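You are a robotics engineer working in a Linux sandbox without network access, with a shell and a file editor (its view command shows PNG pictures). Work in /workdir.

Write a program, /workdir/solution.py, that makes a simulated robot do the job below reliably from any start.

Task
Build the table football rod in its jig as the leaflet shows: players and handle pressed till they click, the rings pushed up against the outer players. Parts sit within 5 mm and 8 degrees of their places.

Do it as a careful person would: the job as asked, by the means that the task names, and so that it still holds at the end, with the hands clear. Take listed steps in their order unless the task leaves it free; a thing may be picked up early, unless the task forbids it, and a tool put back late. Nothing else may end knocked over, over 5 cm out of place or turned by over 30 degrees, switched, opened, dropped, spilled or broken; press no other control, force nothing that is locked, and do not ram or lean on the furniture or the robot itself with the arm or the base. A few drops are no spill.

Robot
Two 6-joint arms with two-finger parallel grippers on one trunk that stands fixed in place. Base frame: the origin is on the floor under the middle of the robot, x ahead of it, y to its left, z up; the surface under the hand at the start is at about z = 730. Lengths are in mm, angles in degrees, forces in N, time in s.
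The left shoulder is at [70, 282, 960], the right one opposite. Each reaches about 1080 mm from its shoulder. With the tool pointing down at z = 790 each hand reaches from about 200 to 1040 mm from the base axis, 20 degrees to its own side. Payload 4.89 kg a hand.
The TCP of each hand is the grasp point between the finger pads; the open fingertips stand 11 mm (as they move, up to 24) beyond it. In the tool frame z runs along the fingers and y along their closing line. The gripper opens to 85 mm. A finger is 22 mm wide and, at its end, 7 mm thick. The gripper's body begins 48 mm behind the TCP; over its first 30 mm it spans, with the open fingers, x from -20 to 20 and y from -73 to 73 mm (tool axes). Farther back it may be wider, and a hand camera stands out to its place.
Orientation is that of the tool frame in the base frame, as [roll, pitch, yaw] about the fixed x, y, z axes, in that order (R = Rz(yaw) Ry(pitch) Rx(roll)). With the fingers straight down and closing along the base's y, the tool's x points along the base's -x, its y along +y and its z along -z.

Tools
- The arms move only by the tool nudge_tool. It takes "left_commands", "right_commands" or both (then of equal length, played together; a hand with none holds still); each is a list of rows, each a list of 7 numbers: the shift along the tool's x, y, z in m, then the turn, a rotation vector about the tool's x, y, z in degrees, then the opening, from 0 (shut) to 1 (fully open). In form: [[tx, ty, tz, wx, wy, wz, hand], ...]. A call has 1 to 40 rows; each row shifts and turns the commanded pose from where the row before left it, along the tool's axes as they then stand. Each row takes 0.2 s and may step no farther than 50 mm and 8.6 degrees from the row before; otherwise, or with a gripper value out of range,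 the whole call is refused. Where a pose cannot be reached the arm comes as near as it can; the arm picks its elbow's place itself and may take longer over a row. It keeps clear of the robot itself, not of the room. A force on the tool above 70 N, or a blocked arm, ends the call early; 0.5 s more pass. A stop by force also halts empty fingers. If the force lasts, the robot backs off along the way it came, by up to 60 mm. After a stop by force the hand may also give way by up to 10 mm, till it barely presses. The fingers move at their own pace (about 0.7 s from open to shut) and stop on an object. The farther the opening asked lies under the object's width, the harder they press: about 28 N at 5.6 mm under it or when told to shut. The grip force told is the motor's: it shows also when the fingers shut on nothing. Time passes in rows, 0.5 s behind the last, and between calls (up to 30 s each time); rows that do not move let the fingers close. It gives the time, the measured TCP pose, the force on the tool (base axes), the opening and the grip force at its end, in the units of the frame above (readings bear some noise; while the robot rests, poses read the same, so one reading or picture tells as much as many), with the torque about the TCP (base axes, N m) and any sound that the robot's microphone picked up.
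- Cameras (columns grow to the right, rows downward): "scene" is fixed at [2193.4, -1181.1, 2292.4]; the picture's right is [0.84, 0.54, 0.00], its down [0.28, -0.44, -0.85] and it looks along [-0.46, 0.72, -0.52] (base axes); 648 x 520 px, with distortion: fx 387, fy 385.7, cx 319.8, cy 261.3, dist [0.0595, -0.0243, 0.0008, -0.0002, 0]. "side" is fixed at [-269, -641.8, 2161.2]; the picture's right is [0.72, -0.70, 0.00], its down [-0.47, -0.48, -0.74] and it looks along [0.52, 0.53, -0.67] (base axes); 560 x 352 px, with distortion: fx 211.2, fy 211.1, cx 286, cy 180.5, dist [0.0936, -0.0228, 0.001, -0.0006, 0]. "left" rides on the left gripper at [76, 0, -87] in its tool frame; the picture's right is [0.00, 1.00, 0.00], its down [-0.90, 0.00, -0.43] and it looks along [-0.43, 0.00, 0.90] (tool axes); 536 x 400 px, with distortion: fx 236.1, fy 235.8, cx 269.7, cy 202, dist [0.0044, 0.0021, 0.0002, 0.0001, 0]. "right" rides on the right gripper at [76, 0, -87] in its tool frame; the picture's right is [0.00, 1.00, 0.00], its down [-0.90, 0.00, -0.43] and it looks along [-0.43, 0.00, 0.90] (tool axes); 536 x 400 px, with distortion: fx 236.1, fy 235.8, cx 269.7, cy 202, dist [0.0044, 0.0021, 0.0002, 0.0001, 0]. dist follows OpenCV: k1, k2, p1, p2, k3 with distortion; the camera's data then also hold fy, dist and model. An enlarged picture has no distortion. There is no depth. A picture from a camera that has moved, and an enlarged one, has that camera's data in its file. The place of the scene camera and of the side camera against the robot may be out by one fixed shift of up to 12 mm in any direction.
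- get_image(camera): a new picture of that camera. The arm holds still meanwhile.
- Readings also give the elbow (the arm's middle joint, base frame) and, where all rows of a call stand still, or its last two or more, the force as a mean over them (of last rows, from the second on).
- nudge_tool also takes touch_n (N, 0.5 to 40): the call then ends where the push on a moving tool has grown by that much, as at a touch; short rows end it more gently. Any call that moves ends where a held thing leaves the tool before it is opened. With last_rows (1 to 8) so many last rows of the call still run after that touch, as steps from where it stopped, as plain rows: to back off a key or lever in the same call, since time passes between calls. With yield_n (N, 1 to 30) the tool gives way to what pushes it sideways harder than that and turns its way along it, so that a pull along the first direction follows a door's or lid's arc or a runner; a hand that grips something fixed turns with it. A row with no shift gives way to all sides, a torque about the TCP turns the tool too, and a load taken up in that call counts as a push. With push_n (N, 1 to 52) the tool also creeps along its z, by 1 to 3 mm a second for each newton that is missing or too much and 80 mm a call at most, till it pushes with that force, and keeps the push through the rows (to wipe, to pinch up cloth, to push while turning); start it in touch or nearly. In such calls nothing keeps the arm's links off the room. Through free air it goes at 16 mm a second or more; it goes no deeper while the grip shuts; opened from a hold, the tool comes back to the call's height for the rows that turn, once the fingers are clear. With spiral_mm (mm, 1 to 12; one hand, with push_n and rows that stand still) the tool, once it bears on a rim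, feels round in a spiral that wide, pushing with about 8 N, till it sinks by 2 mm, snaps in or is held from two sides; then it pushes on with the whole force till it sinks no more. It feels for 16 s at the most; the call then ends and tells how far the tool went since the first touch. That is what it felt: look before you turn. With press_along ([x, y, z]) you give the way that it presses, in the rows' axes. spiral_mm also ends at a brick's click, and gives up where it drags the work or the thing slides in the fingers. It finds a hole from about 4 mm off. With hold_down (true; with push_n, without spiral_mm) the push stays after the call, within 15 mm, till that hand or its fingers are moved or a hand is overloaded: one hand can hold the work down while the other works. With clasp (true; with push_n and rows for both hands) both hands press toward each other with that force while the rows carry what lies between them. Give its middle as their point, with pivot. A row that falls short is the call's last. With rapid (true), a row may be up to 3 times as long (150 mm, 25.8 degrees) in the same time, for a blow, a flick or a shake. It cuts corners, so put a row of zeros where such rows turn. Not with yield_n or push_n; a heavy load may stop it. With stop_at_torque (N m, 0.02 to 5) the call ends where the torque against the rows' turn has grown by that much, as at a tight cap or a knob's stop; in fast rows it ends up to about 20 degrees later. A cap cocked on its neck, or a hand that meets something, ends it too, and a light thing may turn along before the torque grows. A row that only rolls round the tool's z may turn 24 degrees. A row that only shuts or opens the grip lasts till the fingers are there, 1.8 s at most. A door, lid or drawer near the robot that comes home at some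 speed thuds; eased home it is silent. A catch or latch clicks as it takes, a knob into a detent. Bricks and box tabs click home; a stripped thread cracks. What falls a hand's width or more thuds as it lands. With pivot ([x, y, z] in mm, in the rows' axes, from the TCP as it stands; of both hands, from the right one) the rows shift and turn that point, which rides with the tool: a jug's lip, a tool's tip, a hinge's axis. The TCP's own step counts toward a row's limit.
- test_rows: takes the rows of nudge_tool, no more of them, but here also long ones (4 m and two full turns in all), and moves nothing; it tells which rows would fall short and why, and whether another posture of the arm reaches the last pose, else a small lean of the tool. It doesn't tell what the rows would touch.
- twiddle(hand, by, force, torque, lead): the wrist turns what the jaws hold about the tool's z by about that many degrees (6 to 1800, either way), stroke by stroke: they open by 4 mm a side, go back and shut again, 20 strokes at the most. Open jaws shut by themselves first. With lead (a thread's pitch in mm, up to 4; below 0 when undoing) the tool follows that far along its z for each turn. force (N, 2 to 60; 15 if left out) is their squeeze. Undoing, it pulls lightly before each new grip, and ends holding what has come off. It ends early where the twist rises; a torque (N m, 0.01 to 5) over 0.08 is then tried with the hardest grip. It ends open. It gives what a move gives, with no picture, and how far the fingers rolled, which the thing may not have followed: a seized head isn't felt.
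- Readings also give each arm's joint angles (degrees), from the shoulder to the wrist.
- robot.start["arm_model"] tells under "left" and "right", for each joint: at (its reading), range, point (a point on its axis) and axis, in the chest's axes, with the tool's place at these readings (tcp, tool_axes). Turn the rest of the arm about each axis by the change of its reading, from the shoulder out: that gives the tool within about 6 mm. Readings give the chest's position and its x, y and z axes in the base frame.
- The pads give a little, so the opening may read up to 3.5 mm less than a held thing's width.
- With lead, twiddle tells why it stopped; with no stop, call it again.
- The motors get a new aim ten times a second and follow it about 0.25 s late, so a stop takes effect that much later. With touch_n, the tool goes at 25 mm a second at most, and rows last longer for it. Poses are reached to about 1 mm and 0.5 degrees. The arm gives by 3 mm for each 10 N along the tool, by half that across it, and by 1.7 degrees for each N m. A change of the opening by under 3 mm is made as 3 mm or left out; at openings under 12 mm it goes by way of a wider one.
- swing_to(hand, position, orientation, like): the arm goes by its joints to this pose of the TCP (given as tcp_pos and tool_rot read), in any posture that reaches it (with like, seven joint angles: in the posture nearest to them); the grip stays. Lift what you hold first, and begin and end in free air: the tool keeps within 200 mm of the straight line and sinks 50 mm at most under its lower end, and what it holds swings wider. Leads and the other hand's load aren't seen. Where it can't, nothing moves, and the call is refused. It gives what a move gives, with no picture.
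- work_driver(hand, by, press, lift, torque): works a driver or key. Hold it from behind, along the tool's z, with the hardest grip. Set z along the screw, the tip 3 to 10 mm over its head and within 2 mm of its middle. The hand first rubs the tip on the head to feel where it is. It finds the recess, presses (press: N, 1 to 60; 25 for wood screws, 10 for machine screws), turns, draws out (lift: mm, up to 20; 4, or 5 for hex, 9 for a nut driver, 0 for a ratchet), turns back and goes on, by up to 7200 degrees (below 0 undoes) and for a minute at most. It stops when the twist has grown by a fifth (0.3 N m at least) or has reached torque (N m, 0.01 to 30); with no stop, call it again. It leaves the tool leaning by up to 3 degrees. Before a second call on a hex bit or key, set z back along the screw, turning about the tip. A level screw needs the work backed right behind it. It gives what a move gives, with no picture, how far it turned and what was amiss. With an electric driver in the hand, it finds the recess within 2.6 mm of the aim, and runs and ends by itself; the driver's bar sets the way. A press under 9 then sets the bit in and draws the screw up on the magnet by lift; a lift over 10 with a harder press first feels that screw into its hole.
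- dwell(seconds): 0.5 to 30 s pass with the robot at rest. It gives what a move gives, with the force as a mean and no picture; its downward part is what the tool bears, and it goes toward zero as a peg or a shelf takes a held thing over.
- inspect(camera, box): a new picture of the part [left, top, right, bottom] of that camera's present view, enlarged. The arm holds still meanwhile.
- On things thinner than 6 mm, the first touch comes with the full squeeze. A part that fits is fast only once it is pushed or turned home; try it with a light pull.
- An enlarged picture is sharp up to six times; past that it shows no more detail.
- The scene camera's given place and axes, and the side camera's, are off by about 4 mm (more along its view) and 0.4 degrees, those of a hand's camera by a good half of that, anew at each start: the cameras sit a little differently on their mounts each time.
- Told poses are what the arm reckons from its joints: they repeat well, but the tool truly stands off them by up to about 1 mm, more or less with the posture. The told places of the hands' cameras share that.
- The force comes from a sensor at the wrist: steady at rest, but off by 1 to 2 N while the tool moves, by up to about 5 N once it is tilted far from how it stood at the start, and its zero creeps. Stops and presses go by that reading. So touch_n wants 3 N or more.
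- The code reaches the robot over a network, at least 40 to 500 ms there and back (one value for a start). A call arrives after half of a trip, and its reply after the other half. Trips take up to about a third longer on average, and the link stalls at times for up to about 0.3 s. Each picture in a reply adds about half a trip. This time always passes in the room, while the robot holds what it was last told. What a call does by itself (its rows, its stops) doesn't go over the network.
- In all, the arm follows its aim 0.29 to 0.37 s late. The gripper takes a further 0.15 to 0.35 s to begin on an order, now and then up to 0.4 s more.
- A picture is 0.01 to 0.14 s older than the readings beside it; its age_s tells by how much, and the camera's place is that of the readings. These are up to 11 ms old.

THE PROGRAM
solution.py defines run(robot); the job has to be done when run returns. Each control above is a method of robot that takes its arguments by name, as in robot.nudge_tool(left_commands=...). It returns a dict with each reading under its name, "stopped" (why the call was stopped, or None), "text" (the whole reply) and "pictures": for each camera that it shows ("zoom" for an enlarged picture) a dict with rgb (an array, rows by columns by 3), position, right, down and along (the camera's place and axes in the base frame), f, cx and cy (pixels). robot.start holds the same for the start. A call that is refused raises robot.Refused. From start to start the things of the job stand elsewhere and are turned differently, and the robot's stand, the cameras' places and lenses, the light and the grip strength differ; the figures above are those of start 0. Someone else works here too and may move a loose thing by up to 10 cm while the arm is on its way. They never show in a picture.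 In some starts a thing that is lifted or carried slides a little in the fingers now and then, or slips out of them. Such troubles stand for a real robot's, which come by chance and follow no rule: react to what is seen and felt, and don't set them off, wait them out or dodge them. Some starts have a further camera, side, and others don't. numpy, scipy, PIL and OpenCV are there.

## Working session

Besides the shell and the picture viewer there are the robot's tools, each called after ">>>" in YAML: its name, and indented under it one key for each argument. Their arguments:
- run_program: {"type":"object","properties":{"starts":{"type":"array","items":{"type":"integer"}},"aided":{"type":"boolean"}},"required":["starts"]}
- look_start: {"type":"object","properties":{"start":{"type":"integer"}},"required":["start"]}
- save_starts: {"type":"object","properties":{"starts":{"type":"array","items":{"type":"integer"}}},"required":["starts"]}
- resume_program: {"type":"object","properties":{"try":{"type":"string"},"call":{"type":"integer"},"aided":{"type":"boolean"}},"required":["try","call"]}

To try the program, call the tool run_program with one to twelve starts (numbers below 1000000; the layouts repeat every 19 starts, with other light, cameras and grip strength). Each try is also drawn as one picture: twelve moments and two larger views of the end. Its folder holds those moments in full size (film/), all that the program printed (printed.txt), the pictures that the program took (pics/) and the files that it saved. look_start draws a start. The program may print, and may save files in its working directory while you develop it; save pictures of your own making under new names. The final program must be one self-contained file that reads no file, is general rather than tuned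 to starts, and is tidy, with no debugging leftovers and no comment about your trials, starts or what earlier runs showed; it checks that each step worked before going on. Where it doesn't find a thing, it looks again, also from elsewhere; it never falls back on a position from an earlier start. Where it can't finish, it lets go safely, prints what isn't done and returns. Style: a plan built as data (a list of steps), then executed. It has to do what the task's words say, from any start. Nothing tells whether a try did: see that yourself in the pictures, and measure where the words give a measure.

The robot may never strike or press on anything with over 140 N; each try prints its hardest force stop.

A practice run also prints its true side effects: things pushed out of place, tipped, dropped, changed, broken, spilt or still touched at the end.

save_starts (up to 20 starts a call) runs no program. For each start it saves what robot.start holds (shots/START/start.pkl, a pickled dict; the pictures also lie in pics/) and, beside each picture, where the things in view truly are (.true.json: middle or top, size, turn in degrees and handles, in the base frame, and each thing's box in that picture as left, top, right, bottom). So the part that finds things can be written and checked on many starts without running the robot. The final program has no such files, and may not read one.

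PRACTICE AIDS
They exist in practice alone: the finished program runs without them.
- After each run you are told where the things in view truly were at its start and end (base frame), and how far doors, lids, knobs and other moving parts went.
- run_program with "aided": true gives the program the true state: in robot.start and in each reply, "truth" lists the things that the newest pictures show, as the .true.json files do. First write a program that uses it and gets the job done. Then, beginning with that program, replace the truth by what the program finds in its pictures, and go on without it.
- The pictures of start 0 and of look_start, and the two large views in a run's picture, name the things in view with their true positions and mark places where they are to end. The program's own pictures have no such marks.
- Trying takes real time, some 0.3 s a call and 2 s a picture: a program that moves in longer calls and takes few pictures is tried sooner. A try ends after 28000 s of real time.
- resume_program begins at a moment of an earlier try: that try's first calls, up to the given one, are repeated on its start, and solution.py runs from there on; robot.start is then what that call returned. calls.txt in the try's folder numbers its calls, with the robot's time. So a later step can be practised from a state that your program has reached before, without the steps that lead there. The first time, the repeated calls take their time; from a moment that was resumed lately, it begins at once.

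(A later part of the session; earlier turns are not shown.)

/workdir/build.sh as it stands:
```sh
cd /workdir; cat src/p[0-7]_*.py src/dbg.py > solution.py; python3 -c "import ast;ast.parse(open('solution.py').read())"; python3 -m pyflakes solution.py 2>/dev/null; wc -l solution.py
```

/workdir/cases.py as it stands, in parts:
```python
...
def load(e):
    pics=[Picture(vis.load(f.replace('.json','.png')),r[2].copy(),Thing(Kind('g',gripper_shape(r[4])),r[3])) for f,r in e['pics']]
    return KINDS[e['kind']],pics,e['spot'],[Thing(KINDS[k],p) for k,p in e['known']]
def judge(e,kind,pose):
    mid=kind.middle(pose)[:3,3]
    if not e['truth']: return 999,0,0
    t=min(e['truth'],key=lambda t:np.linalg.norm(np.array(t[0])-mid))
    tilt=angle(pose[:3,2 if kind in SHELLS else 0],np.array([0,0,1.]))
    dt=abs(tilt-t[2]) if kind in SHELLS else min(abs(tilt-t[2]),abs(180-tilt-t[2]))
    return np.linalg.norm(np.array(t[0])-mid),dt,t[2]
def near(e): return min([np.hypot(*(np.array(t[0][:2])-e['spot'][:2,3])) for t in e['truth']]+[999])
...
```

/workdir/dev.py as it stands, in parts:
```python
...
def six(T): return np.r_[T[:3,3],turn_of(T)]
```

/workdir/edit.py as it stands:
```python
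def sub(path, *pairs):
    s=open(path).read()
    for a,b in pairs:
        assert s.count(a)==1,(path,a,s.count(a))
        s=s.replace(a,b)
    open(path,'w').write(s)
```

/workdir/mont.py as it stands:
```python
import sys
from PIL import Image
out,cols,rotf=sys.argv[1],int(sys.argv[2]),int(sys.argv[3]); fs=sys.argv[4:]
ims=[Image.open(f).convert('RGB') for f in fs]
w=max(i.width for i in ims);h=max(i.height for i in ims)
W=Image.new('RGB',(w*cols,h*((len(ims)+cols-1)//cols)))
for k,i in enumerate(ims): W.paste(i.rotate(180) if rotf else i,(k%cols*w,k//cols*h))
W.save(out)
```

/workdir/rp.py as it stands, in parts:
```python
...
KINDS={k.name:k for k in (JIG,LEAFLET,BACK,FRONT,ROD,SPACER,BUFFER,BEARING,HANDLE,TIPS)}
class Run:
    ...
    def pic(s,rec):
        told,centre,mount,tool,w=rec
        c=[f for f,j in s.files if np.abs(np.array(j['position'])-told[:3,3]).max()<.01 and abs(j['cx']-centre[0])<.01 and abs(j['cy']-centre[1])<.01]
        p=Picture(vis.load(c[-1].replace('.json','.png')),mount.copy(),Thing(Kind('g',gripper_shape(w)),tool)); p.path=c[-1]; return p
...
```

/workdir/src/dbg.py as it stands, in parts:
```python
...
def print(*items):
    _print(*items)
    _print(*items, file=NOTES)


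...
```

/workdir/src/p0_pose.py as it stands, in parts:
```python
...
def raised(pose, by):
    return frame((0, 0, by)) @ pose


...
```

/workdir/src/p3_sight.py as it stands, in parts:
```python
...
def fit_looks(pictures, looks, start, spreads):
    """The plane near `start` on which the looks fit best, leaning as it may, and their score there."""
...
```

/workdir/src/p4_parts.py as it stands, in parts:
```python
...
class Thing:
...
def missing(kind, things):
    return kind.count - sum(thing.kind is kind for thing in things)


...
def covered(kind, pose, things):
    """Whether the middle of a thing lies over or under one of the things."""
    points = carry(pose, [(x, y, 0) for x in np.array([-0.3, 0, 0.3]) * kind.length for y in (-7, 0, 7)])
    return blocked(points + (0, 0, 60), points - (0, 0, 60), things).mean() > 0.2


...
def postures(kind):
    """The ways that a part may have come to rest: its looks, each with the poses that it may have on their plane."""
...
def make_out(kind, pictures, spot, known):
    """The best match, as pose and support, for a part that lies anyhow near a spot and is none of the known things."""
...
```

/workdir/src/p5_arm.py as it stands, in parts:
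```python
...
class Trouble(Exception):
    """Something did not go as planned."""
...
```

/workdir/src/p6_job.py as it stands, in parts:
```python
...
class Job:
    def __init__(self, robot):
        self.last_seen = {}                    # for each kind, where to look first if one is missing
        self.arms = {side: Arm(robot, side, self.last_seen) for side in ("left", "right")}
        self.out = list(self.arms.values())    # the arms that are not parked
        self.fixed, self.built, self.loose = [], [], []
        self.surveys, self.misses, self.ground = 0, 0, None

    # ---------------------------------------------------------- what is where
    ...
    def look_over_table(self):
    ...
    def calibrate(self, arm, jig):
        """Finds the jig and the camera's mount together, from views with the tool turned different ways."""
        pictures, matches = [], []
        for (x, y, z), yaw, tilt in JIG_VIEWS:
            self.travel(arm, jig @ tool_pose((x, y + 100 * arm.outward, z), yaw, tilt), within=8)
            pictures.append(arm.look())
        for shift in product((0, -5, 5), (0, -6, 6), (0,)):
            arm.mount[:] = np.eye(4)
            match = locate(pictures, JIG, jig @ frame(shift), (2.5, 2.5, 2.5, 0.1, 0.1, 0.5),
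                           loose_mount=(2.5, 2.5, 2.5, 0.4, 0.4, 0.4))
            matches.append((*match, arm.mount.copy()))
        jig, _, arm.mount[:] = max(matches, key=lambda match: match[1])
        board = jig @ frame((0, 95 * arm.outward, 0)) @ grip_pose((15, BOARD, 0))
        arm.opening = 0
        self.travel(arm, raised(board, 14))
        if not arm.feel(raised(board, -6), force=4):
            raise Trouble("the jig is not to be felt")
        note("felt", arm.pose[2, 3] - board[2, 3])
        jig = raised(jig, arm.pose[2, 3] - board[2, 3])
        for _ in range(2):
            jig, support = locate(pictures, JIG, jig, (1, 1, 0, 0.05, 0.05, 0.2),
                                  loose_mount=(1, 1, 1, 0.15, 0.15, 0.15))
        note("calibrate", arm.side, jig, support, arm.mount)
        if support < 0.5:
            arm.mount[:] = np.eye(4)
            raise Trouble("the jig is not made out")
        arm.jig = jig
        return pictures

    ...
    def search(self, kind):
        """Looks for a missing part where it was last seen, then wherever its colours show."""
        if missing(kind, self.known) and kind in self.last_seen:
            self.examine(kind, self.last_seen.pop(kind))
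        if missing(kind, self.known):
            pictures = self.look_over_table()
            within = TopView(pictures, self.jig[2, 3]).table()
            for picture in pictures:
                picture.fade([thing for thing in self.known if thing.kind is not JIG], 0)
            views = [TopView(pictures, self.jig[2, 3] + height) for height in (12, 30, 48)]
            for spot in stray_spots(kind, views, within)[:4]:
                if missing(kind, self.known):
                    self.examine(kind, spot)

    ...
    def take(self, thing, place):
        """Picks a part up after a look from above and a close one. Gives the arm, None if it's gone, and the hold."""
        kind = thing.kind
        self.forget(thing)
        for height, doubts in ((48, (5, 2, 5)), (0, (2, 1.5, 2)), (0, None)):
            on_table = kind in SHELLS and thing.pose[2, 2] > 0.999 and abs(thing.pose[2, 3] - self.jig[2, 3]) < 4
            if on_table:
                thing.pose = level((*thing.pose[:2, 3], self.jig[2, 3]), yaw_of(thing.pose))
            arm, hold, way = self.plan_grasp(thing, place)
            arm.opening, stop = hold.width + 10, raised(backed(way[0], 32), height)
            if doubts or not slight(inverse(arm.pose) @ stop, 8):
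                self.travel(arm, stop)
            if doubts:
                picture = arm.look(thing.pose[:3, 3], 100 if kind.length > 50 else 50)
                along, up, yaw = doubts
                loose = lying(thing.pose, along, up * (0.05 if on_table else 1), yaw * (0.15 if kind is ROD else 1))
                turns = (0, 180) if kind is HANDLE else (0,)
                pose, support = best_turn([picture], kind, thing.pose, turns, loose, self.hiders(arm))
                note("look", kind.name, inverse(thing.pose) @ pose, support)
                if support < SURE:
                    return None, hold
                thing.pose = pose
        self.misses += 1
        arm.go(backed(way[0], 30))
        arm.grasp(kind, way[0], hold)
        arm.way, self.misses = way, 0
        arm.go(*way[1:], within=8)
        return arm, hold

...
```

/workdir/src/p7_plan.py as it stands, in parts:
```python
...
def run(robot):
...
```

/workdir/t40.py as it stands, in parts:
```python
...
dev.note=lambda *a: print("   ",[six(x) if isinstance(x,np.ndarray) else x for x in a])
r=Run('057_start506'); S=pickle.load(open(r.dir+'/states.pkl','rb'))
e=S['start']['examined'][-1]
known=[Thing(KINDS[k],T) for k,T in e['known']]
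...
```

```bash
cd /workdir && export OMP_NUM_THREADS=1 && cat > t41.py <<'E'
from rp import *
import subprocess
fs=[]
for n in (503,504,505):
    r=Run(f'057_start{n}'); S=pickle.load(open(r.dir+'/states.pkl','rb'))
    e=S['start']['examined'][-1]
    print(n,e['kind'],six(e['near']),[(t['centre'],t['yaw'],t['tilt']) for t in e['truth']], six(e['known'][0][1]))
    fs+=[r.pic(p).path.replace('.json','.png') for p in e['pics'][1]]
subprocess.run(['python3','mont.py','v/m.png','3','0']+fs)
E
python3 t41.py; for s in 503 504 505; do grep -A8 "DROP" runs/057_start$s/notes.txt | tail -9 | cut -c1-200; done
```

```text
503 buffer [577.8   22.23 753.59 -26.34   4.7  174.01] [([577.0, 23.0, 754.0], 104.0, 107), ([476.0, 259.0, 774.0], 2.0, 90)] [455.87   9.14 729.95   0.09   0.07  -0.19]
504 handle [ 690.76 -290.68  746.33    5.37   -4.81  -89.77] [([690.0, -291.0, 746.0], 0.0, 90)] [605.57 -90.24 729.88   0.05   0.04  -0.15]
505 buffer [552.28 162.37 758.4    0.    -0.01  74.98] [([552.0, 163.0, 758.0], -15.0, 90), ([526.0, 246.0, 774.0], 0.0, 90)] [505.27   9.43 729.95  -0.04   0.12  -0.1 ]
      DROP buffer (572.5 -23.6 833.3 | 127.2 -127.2 0.1) lean False call 334
Trouble in 'thread the left buffer': the buffer slipped out of the fingers
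STEP thread the left buffer
      TRUE buffer [577.0, 23.0, 754.0] 104.00 107 [727.0, 781.0]
   looks buffer (575.2 24.1 757.7 | 8.0 -3.2 0.5) 0.93
   looks buffer (576.7 24.8 759.6 | -38.3 -2.1 174.9) 0.94
examine buffer (572.5 -23.6 749.9 | 0.0 0.0 90.0) -> (578.3 23.5 754.0 | 0.1 -17.4 -3.2) 1.03
   looks buffer (577.0 24.1 756.0 | 7.4 -3.2 3.5) 0.96
   looks buffer (577.4 21.8 752.6 | -0.8 9.1 122.3) 0.96
      DROP handle (721.4 -320.5 859.3 | 107.0 108.8 5.2) lean True call 449
Trouble in 'put the handle on': the handle slipped out of the fingers
STEP put the handle on
      TRUE rod handle [690.0, -291.0, 746.0] 0.00 90 [723.0, 769.0]
   looks handle (695.0 -294.6 741.3 | 11.4 3.3 -87.4) 0.34
examine handle (727.7 -310.9 749.9 | 0.0 0.0 -85.6) -> (690.7 -290.3 746.1 | 10.2 -9.9 -89.8) 0.73
   looks handle (694.1 -294.1 744.3 | 2.7 1.2 -89.0) 0.40
examine handle (690.7 -290.3 749.9 | -0.0 -0.0 -90.3) -> (690.7 -290.7 746.2 | 7.6 -7.3 -90.0) 0.84
      TRUTH ([690.0, -291.0, 746.0], 0.0, 90, [723.0, 769.0])
      DROP buffer (573.9 138.3 859.4 | -101.6 101.8 -20.1) lean True call 293
Trouble in 'thread the left buffer': the buffer slipped out of the fingers
STEP thread the left buffer
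      TRUE buffer [552.0, 163.0, 758.0] -15.00 90 [734.0, 782.0]
   looks buffer (552.4 162.3 766.0 | 17.5 -4.8 84.4) 1.00
   looks buffer (550.6 161.6 765.8 | 20.6 7.0 -160.5) 1.00
examine buffer (582.8 141.8 749.9 | 0.0 0.0 84.9) -> (552.1 162.4 758.6 | 0.4 -0.4 75.4) 0.97
      TRUTH ([552.0, 163.0, 758.0], -15.0, 90, [734.0, 782.0]) ([622.0, -89.0, 751.0], -90.0, 90, [734.0, 768.0])
Trouble in 'thread the left buffer': the buffer lies where no hand can take it
```

View /workdir/v/m.png

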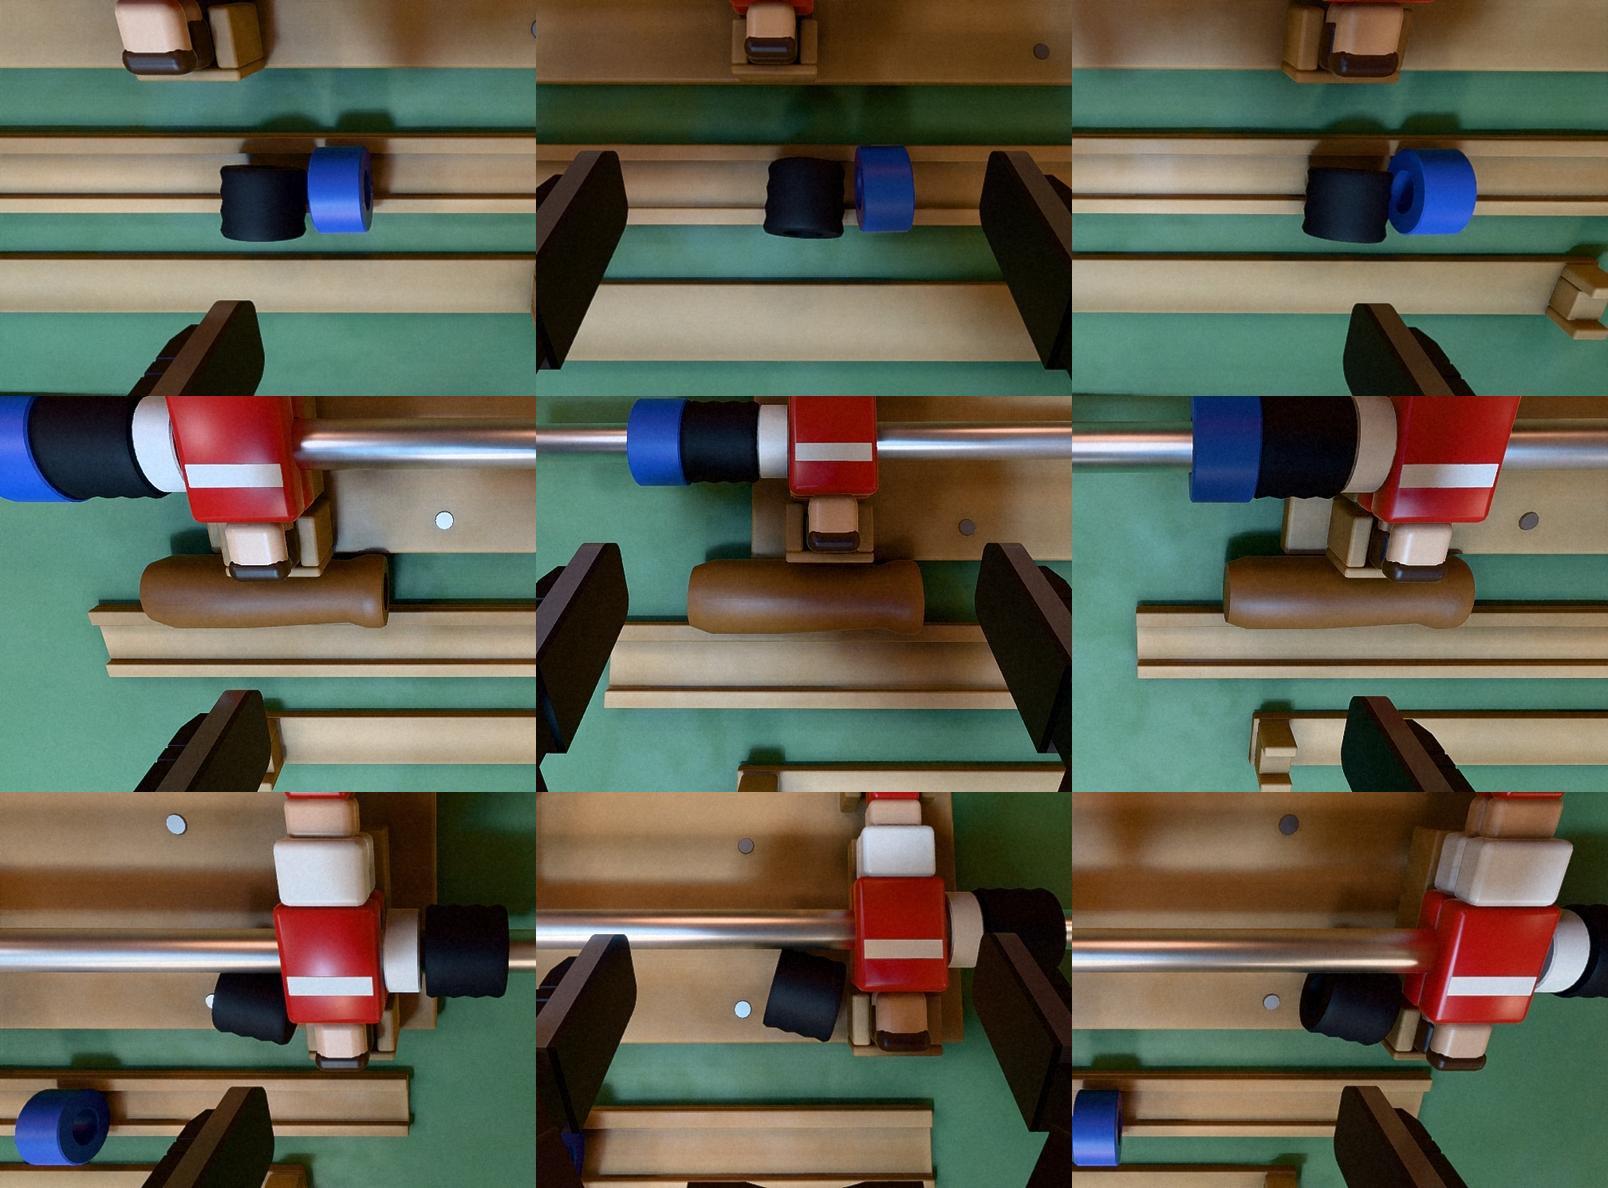

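```bash
cd /workdir && cat src/p0_pose.py src/p1_shape.py
```

```text
"""Builds the table football rod in its jig.

PLAN, at the end of the file, lists the leaflet's steps; `run` carries them out one by one. Things are spotted by their
colours in the hand cameras' pictures and measured by matching their edges. Lengths are in mm, angles in degrees and
forces in N; a pose is a 4x4 matrix, in the base frame unless said otherwise.
"""

from collections import defaultdict
from dataclasses import dataclass
from functools import cached_property, lru_cache
from itertools import islice, product

import cv2
import numpy as np
from scipy.spatial.transform import Rotation

TABLE = 730.0
BOARD, PEDESTAL, AXIS = 12.0, 31.0, 45.0    # heights in the jig
NESTS = (190, 0, -190)                      # along the jig, from left to right
GROOVE = 20.0                               # from a shell's origin toward its head
COLLARS = 35.0                              # from the rod's middle to the middle between its collars


# ------------------------------------------------------------------ poses

def frame(shift=(0, 0, 0), turn=(0, 0, 0)):
    """A 4x4 pose from a shift (mm) and a rotation vector (degrees)."""
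    pose = np.eye(4)
    pose[:3, :3] = cv2.Rodrigues(np.radians(np.asarray(turn, float)))[0]
    pose[:3, 3] = shift
    return pose


def level(position, yaw=0.0):
    return frame(position, (0, 0, yaw))


def tool_pose(position, yaw=0.0, tilt=0.0):
    """Fingers down and the camera looking toward `yaw`; a positive tilt swings the camera in over the fingers."""
    return level(position, yaw) @ frame(turn=(0, 180 + tilt, 0))


def raised(pose, by):
    return frame((0, 0, by)) @ pose


def backed(tool, by):
    """The tool drawn back along its fingers."""
    return tool @ frame((0, 0, -by))


def inverse(pose):
    return np.linalg.inv(pose)


def carry(pose, points):
    return np.asarray(points, float) @ pose[:3, :3].T + pose[:3, 3]


def turn_of(pose):
    return Rotation.from_matrix(pose[:3, :3]).as_rotvec(degrees=True)


def yaw_of(pose):
    return np.degrees(np.arctan2(-pose[0, 1], pose[1, 1]))


def angle(a, b):
    return np.degrees(np.arccos(np.clip(dot(a, b), -1, 1)))


def distance(a, b):
    return np.linalg.norm(a[:3, 3] - b[:3, 3])


def slight(change, size):
    """Whether a change of pose is under so many mm and degrees."""
    return max(np.linalg.norm(change[:3, 3]), np.linalg.norm(turn_of(change))) < size


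def lying(pose, along, height, yaw):
    """Spreads in a part's own axes for doubts along the table, in height and about the vertical."""
    up = pose[2, :3] ** 2
    return np.sqrt(np.r_[along ** 2 * (1 - up) + height ** 2 * up, yaw ** 2 * up])


def unit(vectors):
    return vectors / np.maximum(np.linalg.norm(vectors, axis=-1, keepdims=True), 1e-9)


def dot(a, b):
    return (a * b).sum(-1)


# ------------------------------------------------------------------ shapes

class Shape:
    """Short edges to match in pictures, and the solids that hide things or stand in their way."""

    def __init__(self, contrast=0.1):
        self.contrast = contrast          # the step in log colour that its edges are sure to make
        self.edges = np.zeros((0, 14))    # both ends, the normals of both faces, rounding, shows as a crease
        self.solids = np.zeros((0, 7))    # low corner, high corner, largest radius about x

    def edge(self, a, b, normals, rounding=0.0, crease=False, piece=8.0):
        cuts = np.linspace(a, b, max(1, round(np.linalg.norm(np.subtract(b, a)) / piece)) + 1)
        pieces = [np.r_[p, q, normals[0], normals[1], rounding, crease] for p, q in zip(cuts, cuts[1:])]
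        self.edges = np.vstack([self.edges, *pieces])

    def solid(self, low, high, radius=np.inf):
        self.solids = np.vstack([self.solids, np.r_[low, high, radius]])
        return self

    def box(self, xs, ys, zs, rounding, creases=False, piece=8.0):
        low, high = np.array([sorted(xs), sorted(ys), sorted(zs)], float).T
        inner, axes = (low + rounding, high - rounding), np.eye(3)
        for i, j in ((1, 2), (0, 2), (0, 1)):
            for si, sj in ((0, 0), (0, 1), (1, 0), (1, 1)):
                a, b = inner[0].copy(), inner[1].copy()
                a[i] = b[i] = inner[si][i]
                a[j] = b[j] = inner[sj][j]
                self.edge(a, b, (axes[i] * (2 * si - 1), axes[j] * (2 * sj - 1)), rounding, creases, piece)
        return self.solid(low + 0.3 * (1 + rounding), high - 0.3 * (1 + rounding))

    def mark(self, corners):
        """A flat, upward-facing polygon of another colour."""
        for a, b in zip(corners, np.roll(corners, -1, axis=0)):
            self.edge(a, b, ((0, 0, 1), (0, 0, 1)), crease=True)
        return self

    def dot_mark(self, centre, radius):
        angles = np.arange(8) * np.pi / 4
        return self.mark(centre + 1.04 * radius * np.stack([np.cos(angles), np.sin(angles), 0 * angles], 1))

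    def lathe(self, profile, creases=(), piece=8.0, sides=36):
        """A body turned about x; the profile's (x, radius) points run over the outside from low x to high x."""
        angles = np.arange(sides + 1) * 2 * np.pi / sides
        spokes = np.stack([0 * angles, np.cos(angles), np.sin(angles)], 1) * 2 / (1 + np.cos(np.pi / sides))
        middles, axis, faces = unit(spokes[1:] + spokes[:-1]), np.eye(3)[0], []
        for (x0, r0), (x1, r1) in zip(profile, profile[1:]):
            faces.append(unit(middles * (x1 - x0) - axis * (r1 - r0)))
            if x1 - x0 > 1.5:
                self.solid((x0 + 0.01, -r0, -r0), (x1 - 0.01, r0, r0), min(r0, r1) - 0.4)
                for k in range(sides):
                    self.edge(axis * x0 + spokes[k] * r0, axis * x1 + spokes[k] * r1,
                              (faces[-1][k - 1], faces[-1][k]), piece=piece)
        for n, (x, r) in enumerate(profile[1:-1]):
            for k in range(sides):
                self.edge(axis * x + spokes[k] * r, axis * x + spokes[k + 1] * r,
                          (faces[n][k], faces[n + 1][k]), crease=n + 1 in creases)
        return self

    def outline(self, eye):
        """Both ends of the edges that show from the eye."""
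        a, b, first, second = (self.edges[:, k:k + 3] for k in (0, 3, 6, 9))
        sight = unit(eye - (a + b) / 2)
        facing = np.stack([dot(first, sight), dot(second, sight)])
        shown = (facing.prod(0) < 0) | ((facing.min(0) > 0.1) & (self.edges[:, 13] > 0))
        outward = unit(np.cross(b - a, sight))
        outward *= (np.sign(dot(outward, first + second)) * self.edges[:, 12])[:, None]
        return np.stack([a + outward, b + outward])[:, shown]

    def points(self):
        """Points all over it, just under its skin."""
        return (self.edges[:, :3] - 1.5 * unit(self.edges[:, 6:9] + self.edges[:, 9:12]))[::3]

    def cuts(self, starts, ends):
        """Which of the straight stretches pass through a solid."""
        start, ray = starts[:, None], (ends - starts)[:, None] + 1e-9
        low, high = (self.solids[:, :3] - start) / ray, (self.solids[:, 3:6] - start) / ray
        enter = np.maximum(np.minimum(low, high).max(-1), 0)
        leave = np.minimum(np.maximum(low, high).min(-1), 1)
        start, ray = start[..., 1:], ray[..., 1:]
        nearest = np.clip(-dot(start, ray) / dot(ray, ray), enter, leave)
        off_axis = np.linalg.norm(start + nearest[..., None] * ray, axis=-1)
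        return ((enter < leave) & (off_axis < self.solids[:, 6])).any(1)


def blocked(starts, ends, things):
    """Which stretches pass through one of the things."""
    hit = np.zeros(len(starts), bool)
    for thing in things:
        hit |= thing.kind.shape.cuts(carry(inverse(thing.pose), starts), carry(inverse(thing.pose), ends))
    return hit


def clear(points, way, things):
    """Whether points that ride with the tool get along the way without touching one of the things."""
    stations = [carry(pose, points) for pose in way]
    return not any(blocked(a, b, things).any() for a, b in zip(stations, stations[1:]))


def fingertip(opening):
    """How far the fingertips stand beyond the TCP."""
    return float(np.interp(opening, [0, 25, 35, 51, 70, 85], [24.1, 24.0, 23.5, 21.0, 16.5, 11.3]))


def gripper_shape(opening):
    shape, tip, pad = Shape(), fingertip(opening), opening / 2
    for x, ys, zs in ((12, (pad - 0.5, pad + 9), (tip - 45, tip + 0.5)),
                      (12, (pad, pad + 15), (tip - 45, tip - 12)),
                      (15, (pad, pad + 23), (-60, tip - 30)),
                      (21, (pad, pad + 33), (-60, tip - 42)),
                      (21, (pad / 2, max(pad + 33, 60)), (-60, min(tip - 58, -40)))):
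        shape.solid((-x, ys[0], zs[0]), (x, ys[1], zs[1])).solid((-x, -ys[1], zs[0]), (x, -ys[0], zs[1]))
    return shape.solid((-21, -60, -80), (21, 60, -48)).solid((-38, -70, -140), (38, 70, -72))


@lru_cache
def hand_points(opening):
    """Points all over the leading faces of the gripper, its camera and the wrist."""
    boxes = gripper_shape(opening).solid((38, -30, -140), (105, 30, -70)).solid((-60, -60, -260), (60, 60, -140)).solids
    return np.array([(x, y, box[5]) for box in boxes
                     for x in np.linspace(box[0], box[3], int(box[3] - box[0]) // 9 + 2)
                     for y in np.linspace(box[1], box[4], int(box[4] - box[1]) // 9 + 2)])


def leaflet_shape():
    """A tent card; the origin lies at the middle of its front foot."""
    shape = Shape()
    for z in range(0, 265, 15):
        shape.solid((0.364 * z - 3, -215, z), (196 - 0.364 * z, 215, z + 15))
    return shape


def jig_shape():
    """x runs toward the players' heads and y to the left, from the table under the middle player."""
    shape = Shape().box((-75, 69.5), (-224.8, 224.8), (0, BOARD), 0.7, piece=16)
    for y in NESTS:
        shape.box((-20.1, 42.6), (y - 16.25, y + 16.25), (2, PEDESTAL), 0.1, creases=True, piece=11)
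        for back, end, mouth, half in ((-71.2, -64.6, -36.6, 12.85), (69.3, 65, 45.9, 11)):
            shape.box((end, back), (y - half - 6.9, y + half + 6.9), (2, 40), 0.7, piece=12)
            for side in (-1, 1):
                shape.box((end, mouth), (y + side * half, y + side * (half + 6.9)), (2, 40), 0.7, piece=12)
    for x, y in product((-20.4, 54.6), (-125, 125)):
        shape.dot_mark((x, y, BOARD + 0.8), 4)
    shape.solid((99, -290, 0), (134, 208, 4))     # the rings' channel
    shape.solid((158, -220, 0), (194, 140, 4))    # the rod's stand, and its posts
    return shape.solid((158, 128, 0), (194, 142, 27)).solid((158, -222, 0), (194, -208, 27))


def shell_shape(front):
    """x runs from the boot to the head; the origin lies under the foot of the shirt."""
    shape, cuts = Shape(), (-63.2, -47.75, -31.85, -20, 0, 43, 64.7)
    halves, roundings = (11.9, 9.9, 10.5, 14, 17.05, 9.5), (1.3, 2, 2.1, 2.4, 3.1, 3)
    depths = (12.7, 8.9, 9.1, 14, 14, 9.4) if front else (9.4, 8.9, 8.6, 14, 14, 8.8)
    for xs, half, depth, rounding in zip(zip(cuts, cuts[1:]), halves, depths, roundings):
        shape.box(xs, (-half, half), (0, depth) if front else (14 - depth, 14), rounding, piece=7)
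    x, _, z = shape.edges[:, :3].T / 2 + shape.edges[:, 3:6].T / 2
    shape.edges = shape.edges[(np.abs(x - GROOVE) > 10) | ((z > 7) == front)]
    face, normal = (0, (0, 0, -1)) if front else (14, (0, 0, 1))
    for x in (GROOVE - 8.3, GROOVE + 8.3):
        shape.edge((x, -14, face), (x, 14, face), (normal, normal), crease=True)
    if front:
        return shape.mark([(23.85, -14.5, 14.1), (31, -14.5, 14.1), (31, 14.5, 14.1), (23.85, 14.5, 14.1)])
    return shape.dot_mark((-10.2, 0, 17), 2.3)


def ring_shape(bore, profile):
    first, last = profile[0][0], profile[-1][0]
    return Shape().lathe([(first + 1, bore), (first, bore), *profile, (last, bore), (last - 1, bore)],
                         creases=(1, 2, len(profile) + 1, len(profile) + 2), piece=5)


def bevelled(radius, half):
    return [(-half, radius - 0.75), (0.75 - half, radius), (half - 0.75, radius), (half, radius - 0.75)]


def rod_shape():
    """The collars lie toward -x."""
    shape = Shape(0.03).lathe([(-300, 0), (-300, 6.8), (-298, 8), (298, 8), (300, 6.8), (300, 0)], piece=12)
    for x in (-COLLARS - 19.25, -COLLARS + 19.25):
        shape.lathe([(x - 1, 8), (x - 1, 10.5), (x + 1, 10.5), (x + 1, 8)])
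    return shape


def tips_shape():
    """The rod's ends, for a close look. Its flanks mirror the table, which leaves a bright band along its top."""
    shape = Shape(0.03).lathe([(-298, 5.5), (-270, 5.5)], piece=5).lathe([(270, 5.5), (298, 5.5)], piece=5)
    shape.lathe([(-300, 0), (-300, 6.8), (-298, 8), (-270, 8)], piece=2.5)
    shape.lathe([(270, 8), (298, 8), (300, 6.8), (300, 0)], piece=2.5)
    shape.solids = shape.solids[:0]
    return shape


def handle_shape():
    """The mouth lies toward -x."""
    return Shape().lathe([(-49, 8.4), (-49.9, 8.4), (-49.9, 15), (-47, 16.2), (-41.6, 16.05), (-34, 13.6), (10, 16.15),
                          (25, 16.2), (40.5, 15.8), (47.4, 13.8), (49.9, 12.3), (49.9, 0)], creases=(1,), piece=6)
```

```bash
cd /workdir && for d in runs/0[2-5]*; do if ! grep -q "^DROPS = ([0-9]" $d/solution.py && ! grep -q "^RESUME = '" $d/solution.py; then n=$(grep -c "slipped" $d/printed.txt); echo "$d $n $(grep slipped $d/printed.txt | sed 's/.*: the //; s/ slipped.*//' | tr '\n' ',') $(tail -1 $d/printed.txt | cut -c1-50)"; fi; done > v/slips.txt; wc -l v/slips.txt; awk '$2>0' v/slips.txt; echo; sed 's/.*_start//; s/ .*//' v/slips.txt | sort -un | wc -l
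```

```text
94 v/slips.txt
runs/021_start0 1 buffer, The rod is built.
runs/022_start4 1 front shell, Not done: lay the right front shell; press the rig
runs/026_start12 1 back shell, Not done: lay the right back shell; make room for 
runs/027_start19 1 spacer, Not done: thread the right spacer; thread the righ
runs/038_start101 1 back shell, The rod is built.
runs/038_start107 1 front shell, The rod is built.
runs/039_start112 1 back shell, The rod is built.
runs/039_start117 1 back shell, The rod is built.
runs/047_start201 1 front shell, The rod is built.
runs/047_start203 1 front shell, The rod is built.
runs/051_start310 1 back shell, The rod is built.
runs/051_start312 1 back shell, The rod is built.
runs/051_start313 2 back shell,front shell, The rod is built.
runs/052_start401 1 back shell, The rod is built.
runs/052_start403 1 front shell, The rod is built.
runs/053_start411 1 buffer, The rod is built.
runs/053_start418 1 back shell, The rod is built.
runs/055_start417 2 back shell,back shell, The rod is built.

85
```

```bash
cd /workdir && export OMP_NUM_THREADS=1 && cp -r src bak/src_1210 && python3 - <<'E'
from edit import sub
sub('src/p4_parts.py',
('''    matches = []
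    for looks, poses in postures(kind):
        plane, score = fit_looks(pictures, looks, spot, spreads)
''','''    starts, matches = [spot, raised(spot, 32)] if covered(kind, spot, known) else [spot], []    # it may lie on top
    for (looks, poses), start in product(postures(kind), starts):
        plane, score = fit_looks(pictures, looks, start, spreads)
'''))
sub('src/p6_job.py',
('''        self.surveys, self.misses, self.ground = 0, 0, None
''','''        self.surveys, self.ground = 0, None
        self.misses = self.searches = 0        # since a part was last picked up
'''),
('''        if missing(kind, self.known):
            pictures = self.look_over_table()
            within = TopView''','''        if missing(kind, self.known):
            self.searches += 1
            if self.searches > 5:
                raise Trouble(f"the {kind.name} is nowhere to be found")
            pictures = self.look_over_table()
            within = TopView'''),
('''        arm.way, self.misses = way, 0
''','''        arm.way, self.misses, self.searches = way, 0, 0
'''))
E
cat t37.py | head -40; cat > t42.py <<'E'
from cases import *
C=pickle.load(open('cases.pkl','rb'))
k=int(sys.argv[1])
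todo=[]
for n,e in enumerate(C):
    known=[Thing(KINDS[a],p) for a,p in e['known']]
    if covered(KINDS[e['kind']],e['spot'],known): todo.append(n)
for n in todo[k::2]:
    e=C[n]; kind,pics,spot,known=load(e)
    t=time.time(); pose,s=make_out(kind,pics,spot,known)
    print(n,e['run'],e['kind'],'true at %.0f'%near(e),'old: err %.1f tilt err %.0f (%.0f)'%judge(e,kind,e['old'][0]),e['old'][1],'| new: err %.1f tilt err %.0f (%.0f)'%judge(e,kind,pose),round(s,2),'t %.0f'%(time.time()-t),flush=True)
E
(timeout 550 python3 t42.py 0 > v/a.txt & timeout 550 python3 t42.py 1 > v/b.txt; wait); sort -n v/a.txt v/b.txt
```

```text
from off import *
d='runs/053_start417/pics/'
M=np.eye(4); cal=[getpic(d+f'{n:03}_left.png',M) for n in (22,24,27,30)]
ms=[]
for shift in product((0,-5,5),(0,-6,6),(0,)):
    M[:]=np.eye(4)
    m=locate(cal,JIG,level((505.6,10,730))@frame(shift),(2.5,2.5,2.5,.1,.1,.5),loose_mount=(2.5,2.5,2.5,.4,.4,.4)); ms.append((*m,M.copy())); print(six(m[0]),round(m[1],2),six(M))
j,_,M[:]=max(ms,key=lambda m:m[1]); j[2,3]=729.8
for _ in range(2): j,s=locate(cal,JIG,j,(1,1,0,.05,.05,.2),loose_mount=(1,1,1,.15,.15,.15))
print('cal',six(j),s,six(M))
tight=np.array([1.5,.6,.3,0,.4,.4]); wide=tight*(4,1,14,0,12,1)+(0,.4,0,7,0,0)
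for a in (69,77,86,92,99,122,129,135,142,148,155,186):
    pics=[getpic(d+f'{a:03}_left.png',M,28),getpic(d+f'{a+1:03}_zoom.png',M,28)]
    tool=pics[0].gripper.pose; g=tool@inverse(grip_pose(HIPS,0))
    if abs(yaw_of(g))>90: g=tool@inverse(grip_pose(HIPS,180))
    o=[locate(pics,BACK,g,s,[]) for s in (tight,wide)]
    t=locate(pics,JIG,j,(.5,.5,.2,0,0,.05),[Thing(BACK,g)])
    print(a,'nominal',np.round(six(g),1),' | '.join('%s %.2f'%(np.round(six(inverse(g)@p),1),s) for p,s in o),'jig',np.round(six(inverse(j)@t[0])[:2],1),round(t[1],2))
2 032_start14 back shell true at 97 old: err 2.0 tilt err 178 (0) 0.76 | new: err 2.1 tilt err 179 (0) 0.78 t 9
5 032_start14 back shell true at 32 old: err 2.7 tilt err 2 (0) 0.79 | new: err 2.7 tilt err 2 (0) 0.89 t 12
6 032_start14 back shell true at 1 old: err 2.3 tilt err 1 (0) 0.77 | new: err 2.3 tilt err 0 (0) 0.88 t 12
7 032_start14 front shell true at 14 old: err 0.9 tilt err 3 (10) 0.7 | new: err 1.0 tilt err 2 (10) 0.84 t 12
8 032_start14 front shell true at 1 old: err 0.5 tilt err 0 (23) 0.77 | new: err 0.4 tilt err 0 (23) 0.87 t 13
9 032_start14 front shell true at 41 old: err 0.8 tilt err 0 (180) 0.77 | new: err 0.8 tilt err 1 (180) 0.89 t 16
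11 032_start14 spacer true at 1 old: err 0.7 tilt err 0 (90) 0.75 | new: err 0.7 tilt err 0 (90) 0.91 t 31
12 032_start16 back shell true at 71 old: err 3.3 tilt err 0 (90) 0.78 | new: err 4.1 tilt err 0 (90) 0.59 t 14
19 033_start7 rod true at 1 old: err 69.3 tilt err 6 (90) 0.5 | new: err 1.5 tilt err 0 (90) 0.72 t 31
20 033_start7 rod true at 1 old: err 2.2 tilt err 0 (90) 0.72 | new: err 2.1 tilt err 0 (90) 0.72 t 35
21 033_start7 buffer true at 3 old: err 1.7 tilt err 0 (90) 0.85 | new: err 1.7 tilt err 0 (90) 0.99 t 37
26 033_start13 spacer true at 84 old: err 0.9 tilt err 4 (0) 0.67 | new: err 1.2 tilt err 5 (0) 0.64 t 20
27 033_start13 spacer true at 1 old: err 1.5 tilt err 8 (0) 0.46 | new: err 1.6 tilt err 8 (0) 0.64 t 20
28 033_start13 spacer true at 6 old: err 1.3 tilt err 3 (0) 0.5 | new: err 1.5 tilt err 6 (0) 0.7 t 24
30 033_start13 spacer true at 149 old: err 97.6 tilt err 83 (0) 0.61 | new: err 169.6 tilt err 61 (0) 0.27 t 17
31 033_start13 spacer true at 96 old: err 156.7 tilt err 65 (0) 0.34 | new: err 175.9 tilt err 55 (0) 0.37 t 26
32 033_start13 spacer true at 136 old: err 141.5 tilt err 61 (0) 0.28 | new: err 116.2 tilt err 61 (0) 0.31 t 19
33 033_start13 spacer true at 3 old: err 1.0 tilt err 4 (0) 0.49 | new: err 1.4 tilt err 7 (0) 0.66 t 24
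34 033_start13 spacer true at 6 old: err 1.3 tilt err 7 (0) 0.5 | new: err 1.5 tilt err 7 (0) 0.64 t 16
36 033_start13 spacer true at 152 old: err 89.5 tilt err 70 (0) 0.48 | new: err 97.9 tilt err 82 (0) 0.27 t 20
37 033_start13 spacer true at 89 old: err 0.4 tilt err 4 (0) 0.74 | new: err 0.4 tilt err 2 (0) 0.69 t 14
38 033_start13 buffer true at 2 old: err 0.5 tilt err 0 (90) 0.85 | new: err 0.4 tilt err 0 (90) 0.98 t 27
40 034_start3 rod true at 1 old: err 25.0 tilt err 0 (90) 0.0 | new: err 1.4 tilt err 0 (90) 0.79 t 28
41 034_start3 rod true at 2 old: err 1.2 tilt err 0 (90) 0.91 | new: err 2.2 tilt err 0 (90) 0.65 t 25
43 034_start3 spacer true at 151 old: err 141.8 tilt err 7 (90) 0.71 | new: err 151.4 tilt err 0 (90) 0.0 t 15
44 034_start3 spacer true at 140 old: err 147.7 tilt err 9 (90) 0.8 | new: err 139.9 tilt err 0 (90) 0.0 t 15
45 034_start3 spacer true at 145 old: err 148.0 tilt err 31 (90) 0.75 | new: err 145.4 tilt err 0 (90) 0.0 t 14
46 034_start3 spacer true at 145 old: err 148.1 tilt err 70 (90) 0.85 | new: err 145.5 tilt err 0 (90) 0.0 t 16
47 034_start4 rod true at 1 old: err 1.2 tilt err 0 (90) 0.87 | new: err 1.2 tilt err 0 (90) 0.74 t 29
50 034_start4 spacer true at 51 old: err 1.5 tilt err 1 (90) 0.75 | new: err 1.4 tilt err 1 (90) 0.75 t 23
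52 034_start4 buffer true at 38 old: err 2.2 tilt err 55 (34) 0.52 | new: err 1.9 tilt err 0 (34) 0.85 t 34
57 034_start4 buffer true at 1 old: err 23.8 tilt err 0 (90) 0.0 | new: err 23.8 tilt err 0 (90) 0.0 t 26
60 034_start4 spacer true at 37 old: err 71.5 tilt err 88 (0) 0.35 | new: err 1.4 tilt err 1 (0) 0.61 t 25
61 034_start4 spacer true at 49 old: err 64.4 tilt err 33 (0) 0.22 | new: err 1.7 tilt err 2 (0) 0.56 t 22
62 034_start4 spacer true at 14 old: err 8.6 tilt err 10 (0) 0.36 | new: err 1.5 tilt err 1 (0) 0.62 t 25
63 034_start4 spacer true at 195 old: err 204.6 tilt err 28 (90) 0.42 | new: err 193.0 tilt err 28 (90) 0.52 t 21
64 034_start4 spacer true at 204 old: err 200.3 tilt err 71 (90) 0.36 | new: err 185.5 tilt err 52 (0) 0.54 t 20
65 034_start4 spacer true at 221 old: err 223.0 tilt err 59 (0) 0.33 | new: err 167.9 tilt err 61 (0) 0.43 t 22
66 034_start4 spacer true at 53 old: err 46.0 tilt err 78 (0) 0.33 | new: err 1.6 tilt err 5 (0) 0.66 t 21
67 034_start4 spacer true at 14 old: err 7.9 tilt err 14 (0) 0.41 | new: err 1.7 tilt err 1 (0) 0.62 t 23
68 034_start4 spacer true at 195 old: err 217.6 tilt err 28 (90) 0.31 | new: err 223.8 tilt err 28 (90) 0.44 t 21
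69 034_start4 spacer true at 215 old: err 222.8 tilt err 64 (0) 0.36 | new: err 196.1 tilt err 62 (0) 0.45 t 21
70 034_start4 spacer true at 219 old: err 164.4 tilt err 60 (0) 0.41 | new: err 164.1 tilt err 61 (0) 0.43 t 21
71 034_start4 spacer true at 160 old: err 158.9 tilt err 76 (0) 0.29 | new: err 128.2 tilt err 54 (0) 0.54 t 22
72 034_start4 spacer true at 199 old: err 193.9 tilt err 58 (0) 0.3 | new: err 192.2 tilt err 53 (0) 0.48 t 17
73 034_start4 spacer true at 53 old: err 38.6 tilt err 89 (90) 0.63 | new: err 43.0 tilt err 32 (90) 0.5 t 16
74 034_start4 spacer true at 39 old: err 45.3 tilt err 0 (90) 0.0 | new: err 45.3 tilt err 0 (90) 0.0 t 12
75 034_start4 spacer true at 14 old: err 1.5 tilt err 1 (0) 0.67 | new: err 1.7 tilt err 1 (0) 0.63 t 22
79 034_start4 buffer true at 119 old: err 23.3 tilt err 58 (180) 0.48 | new: err 23.3 tilt err 57 (180) 0.63 t 16
80 034_start4 buffer true at 22 old: err 3.7 tilt err 90 (180) 0.54 | new: err 1.2 tilt err 0 (180) 0.78 t 29
81 034_start4 buffer true at 2 old: err 8.0 tilt err 66 (180) 0.51 | new: err 1.4 tilt err 1 (180) 0.81 t 27
```

```bash
cd /workdir && bash build.sh && echo 'DROPS = (11, 0.45, ("back shell", "front shell"))' >> solution.py
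```

```text
1757 solution.py
```

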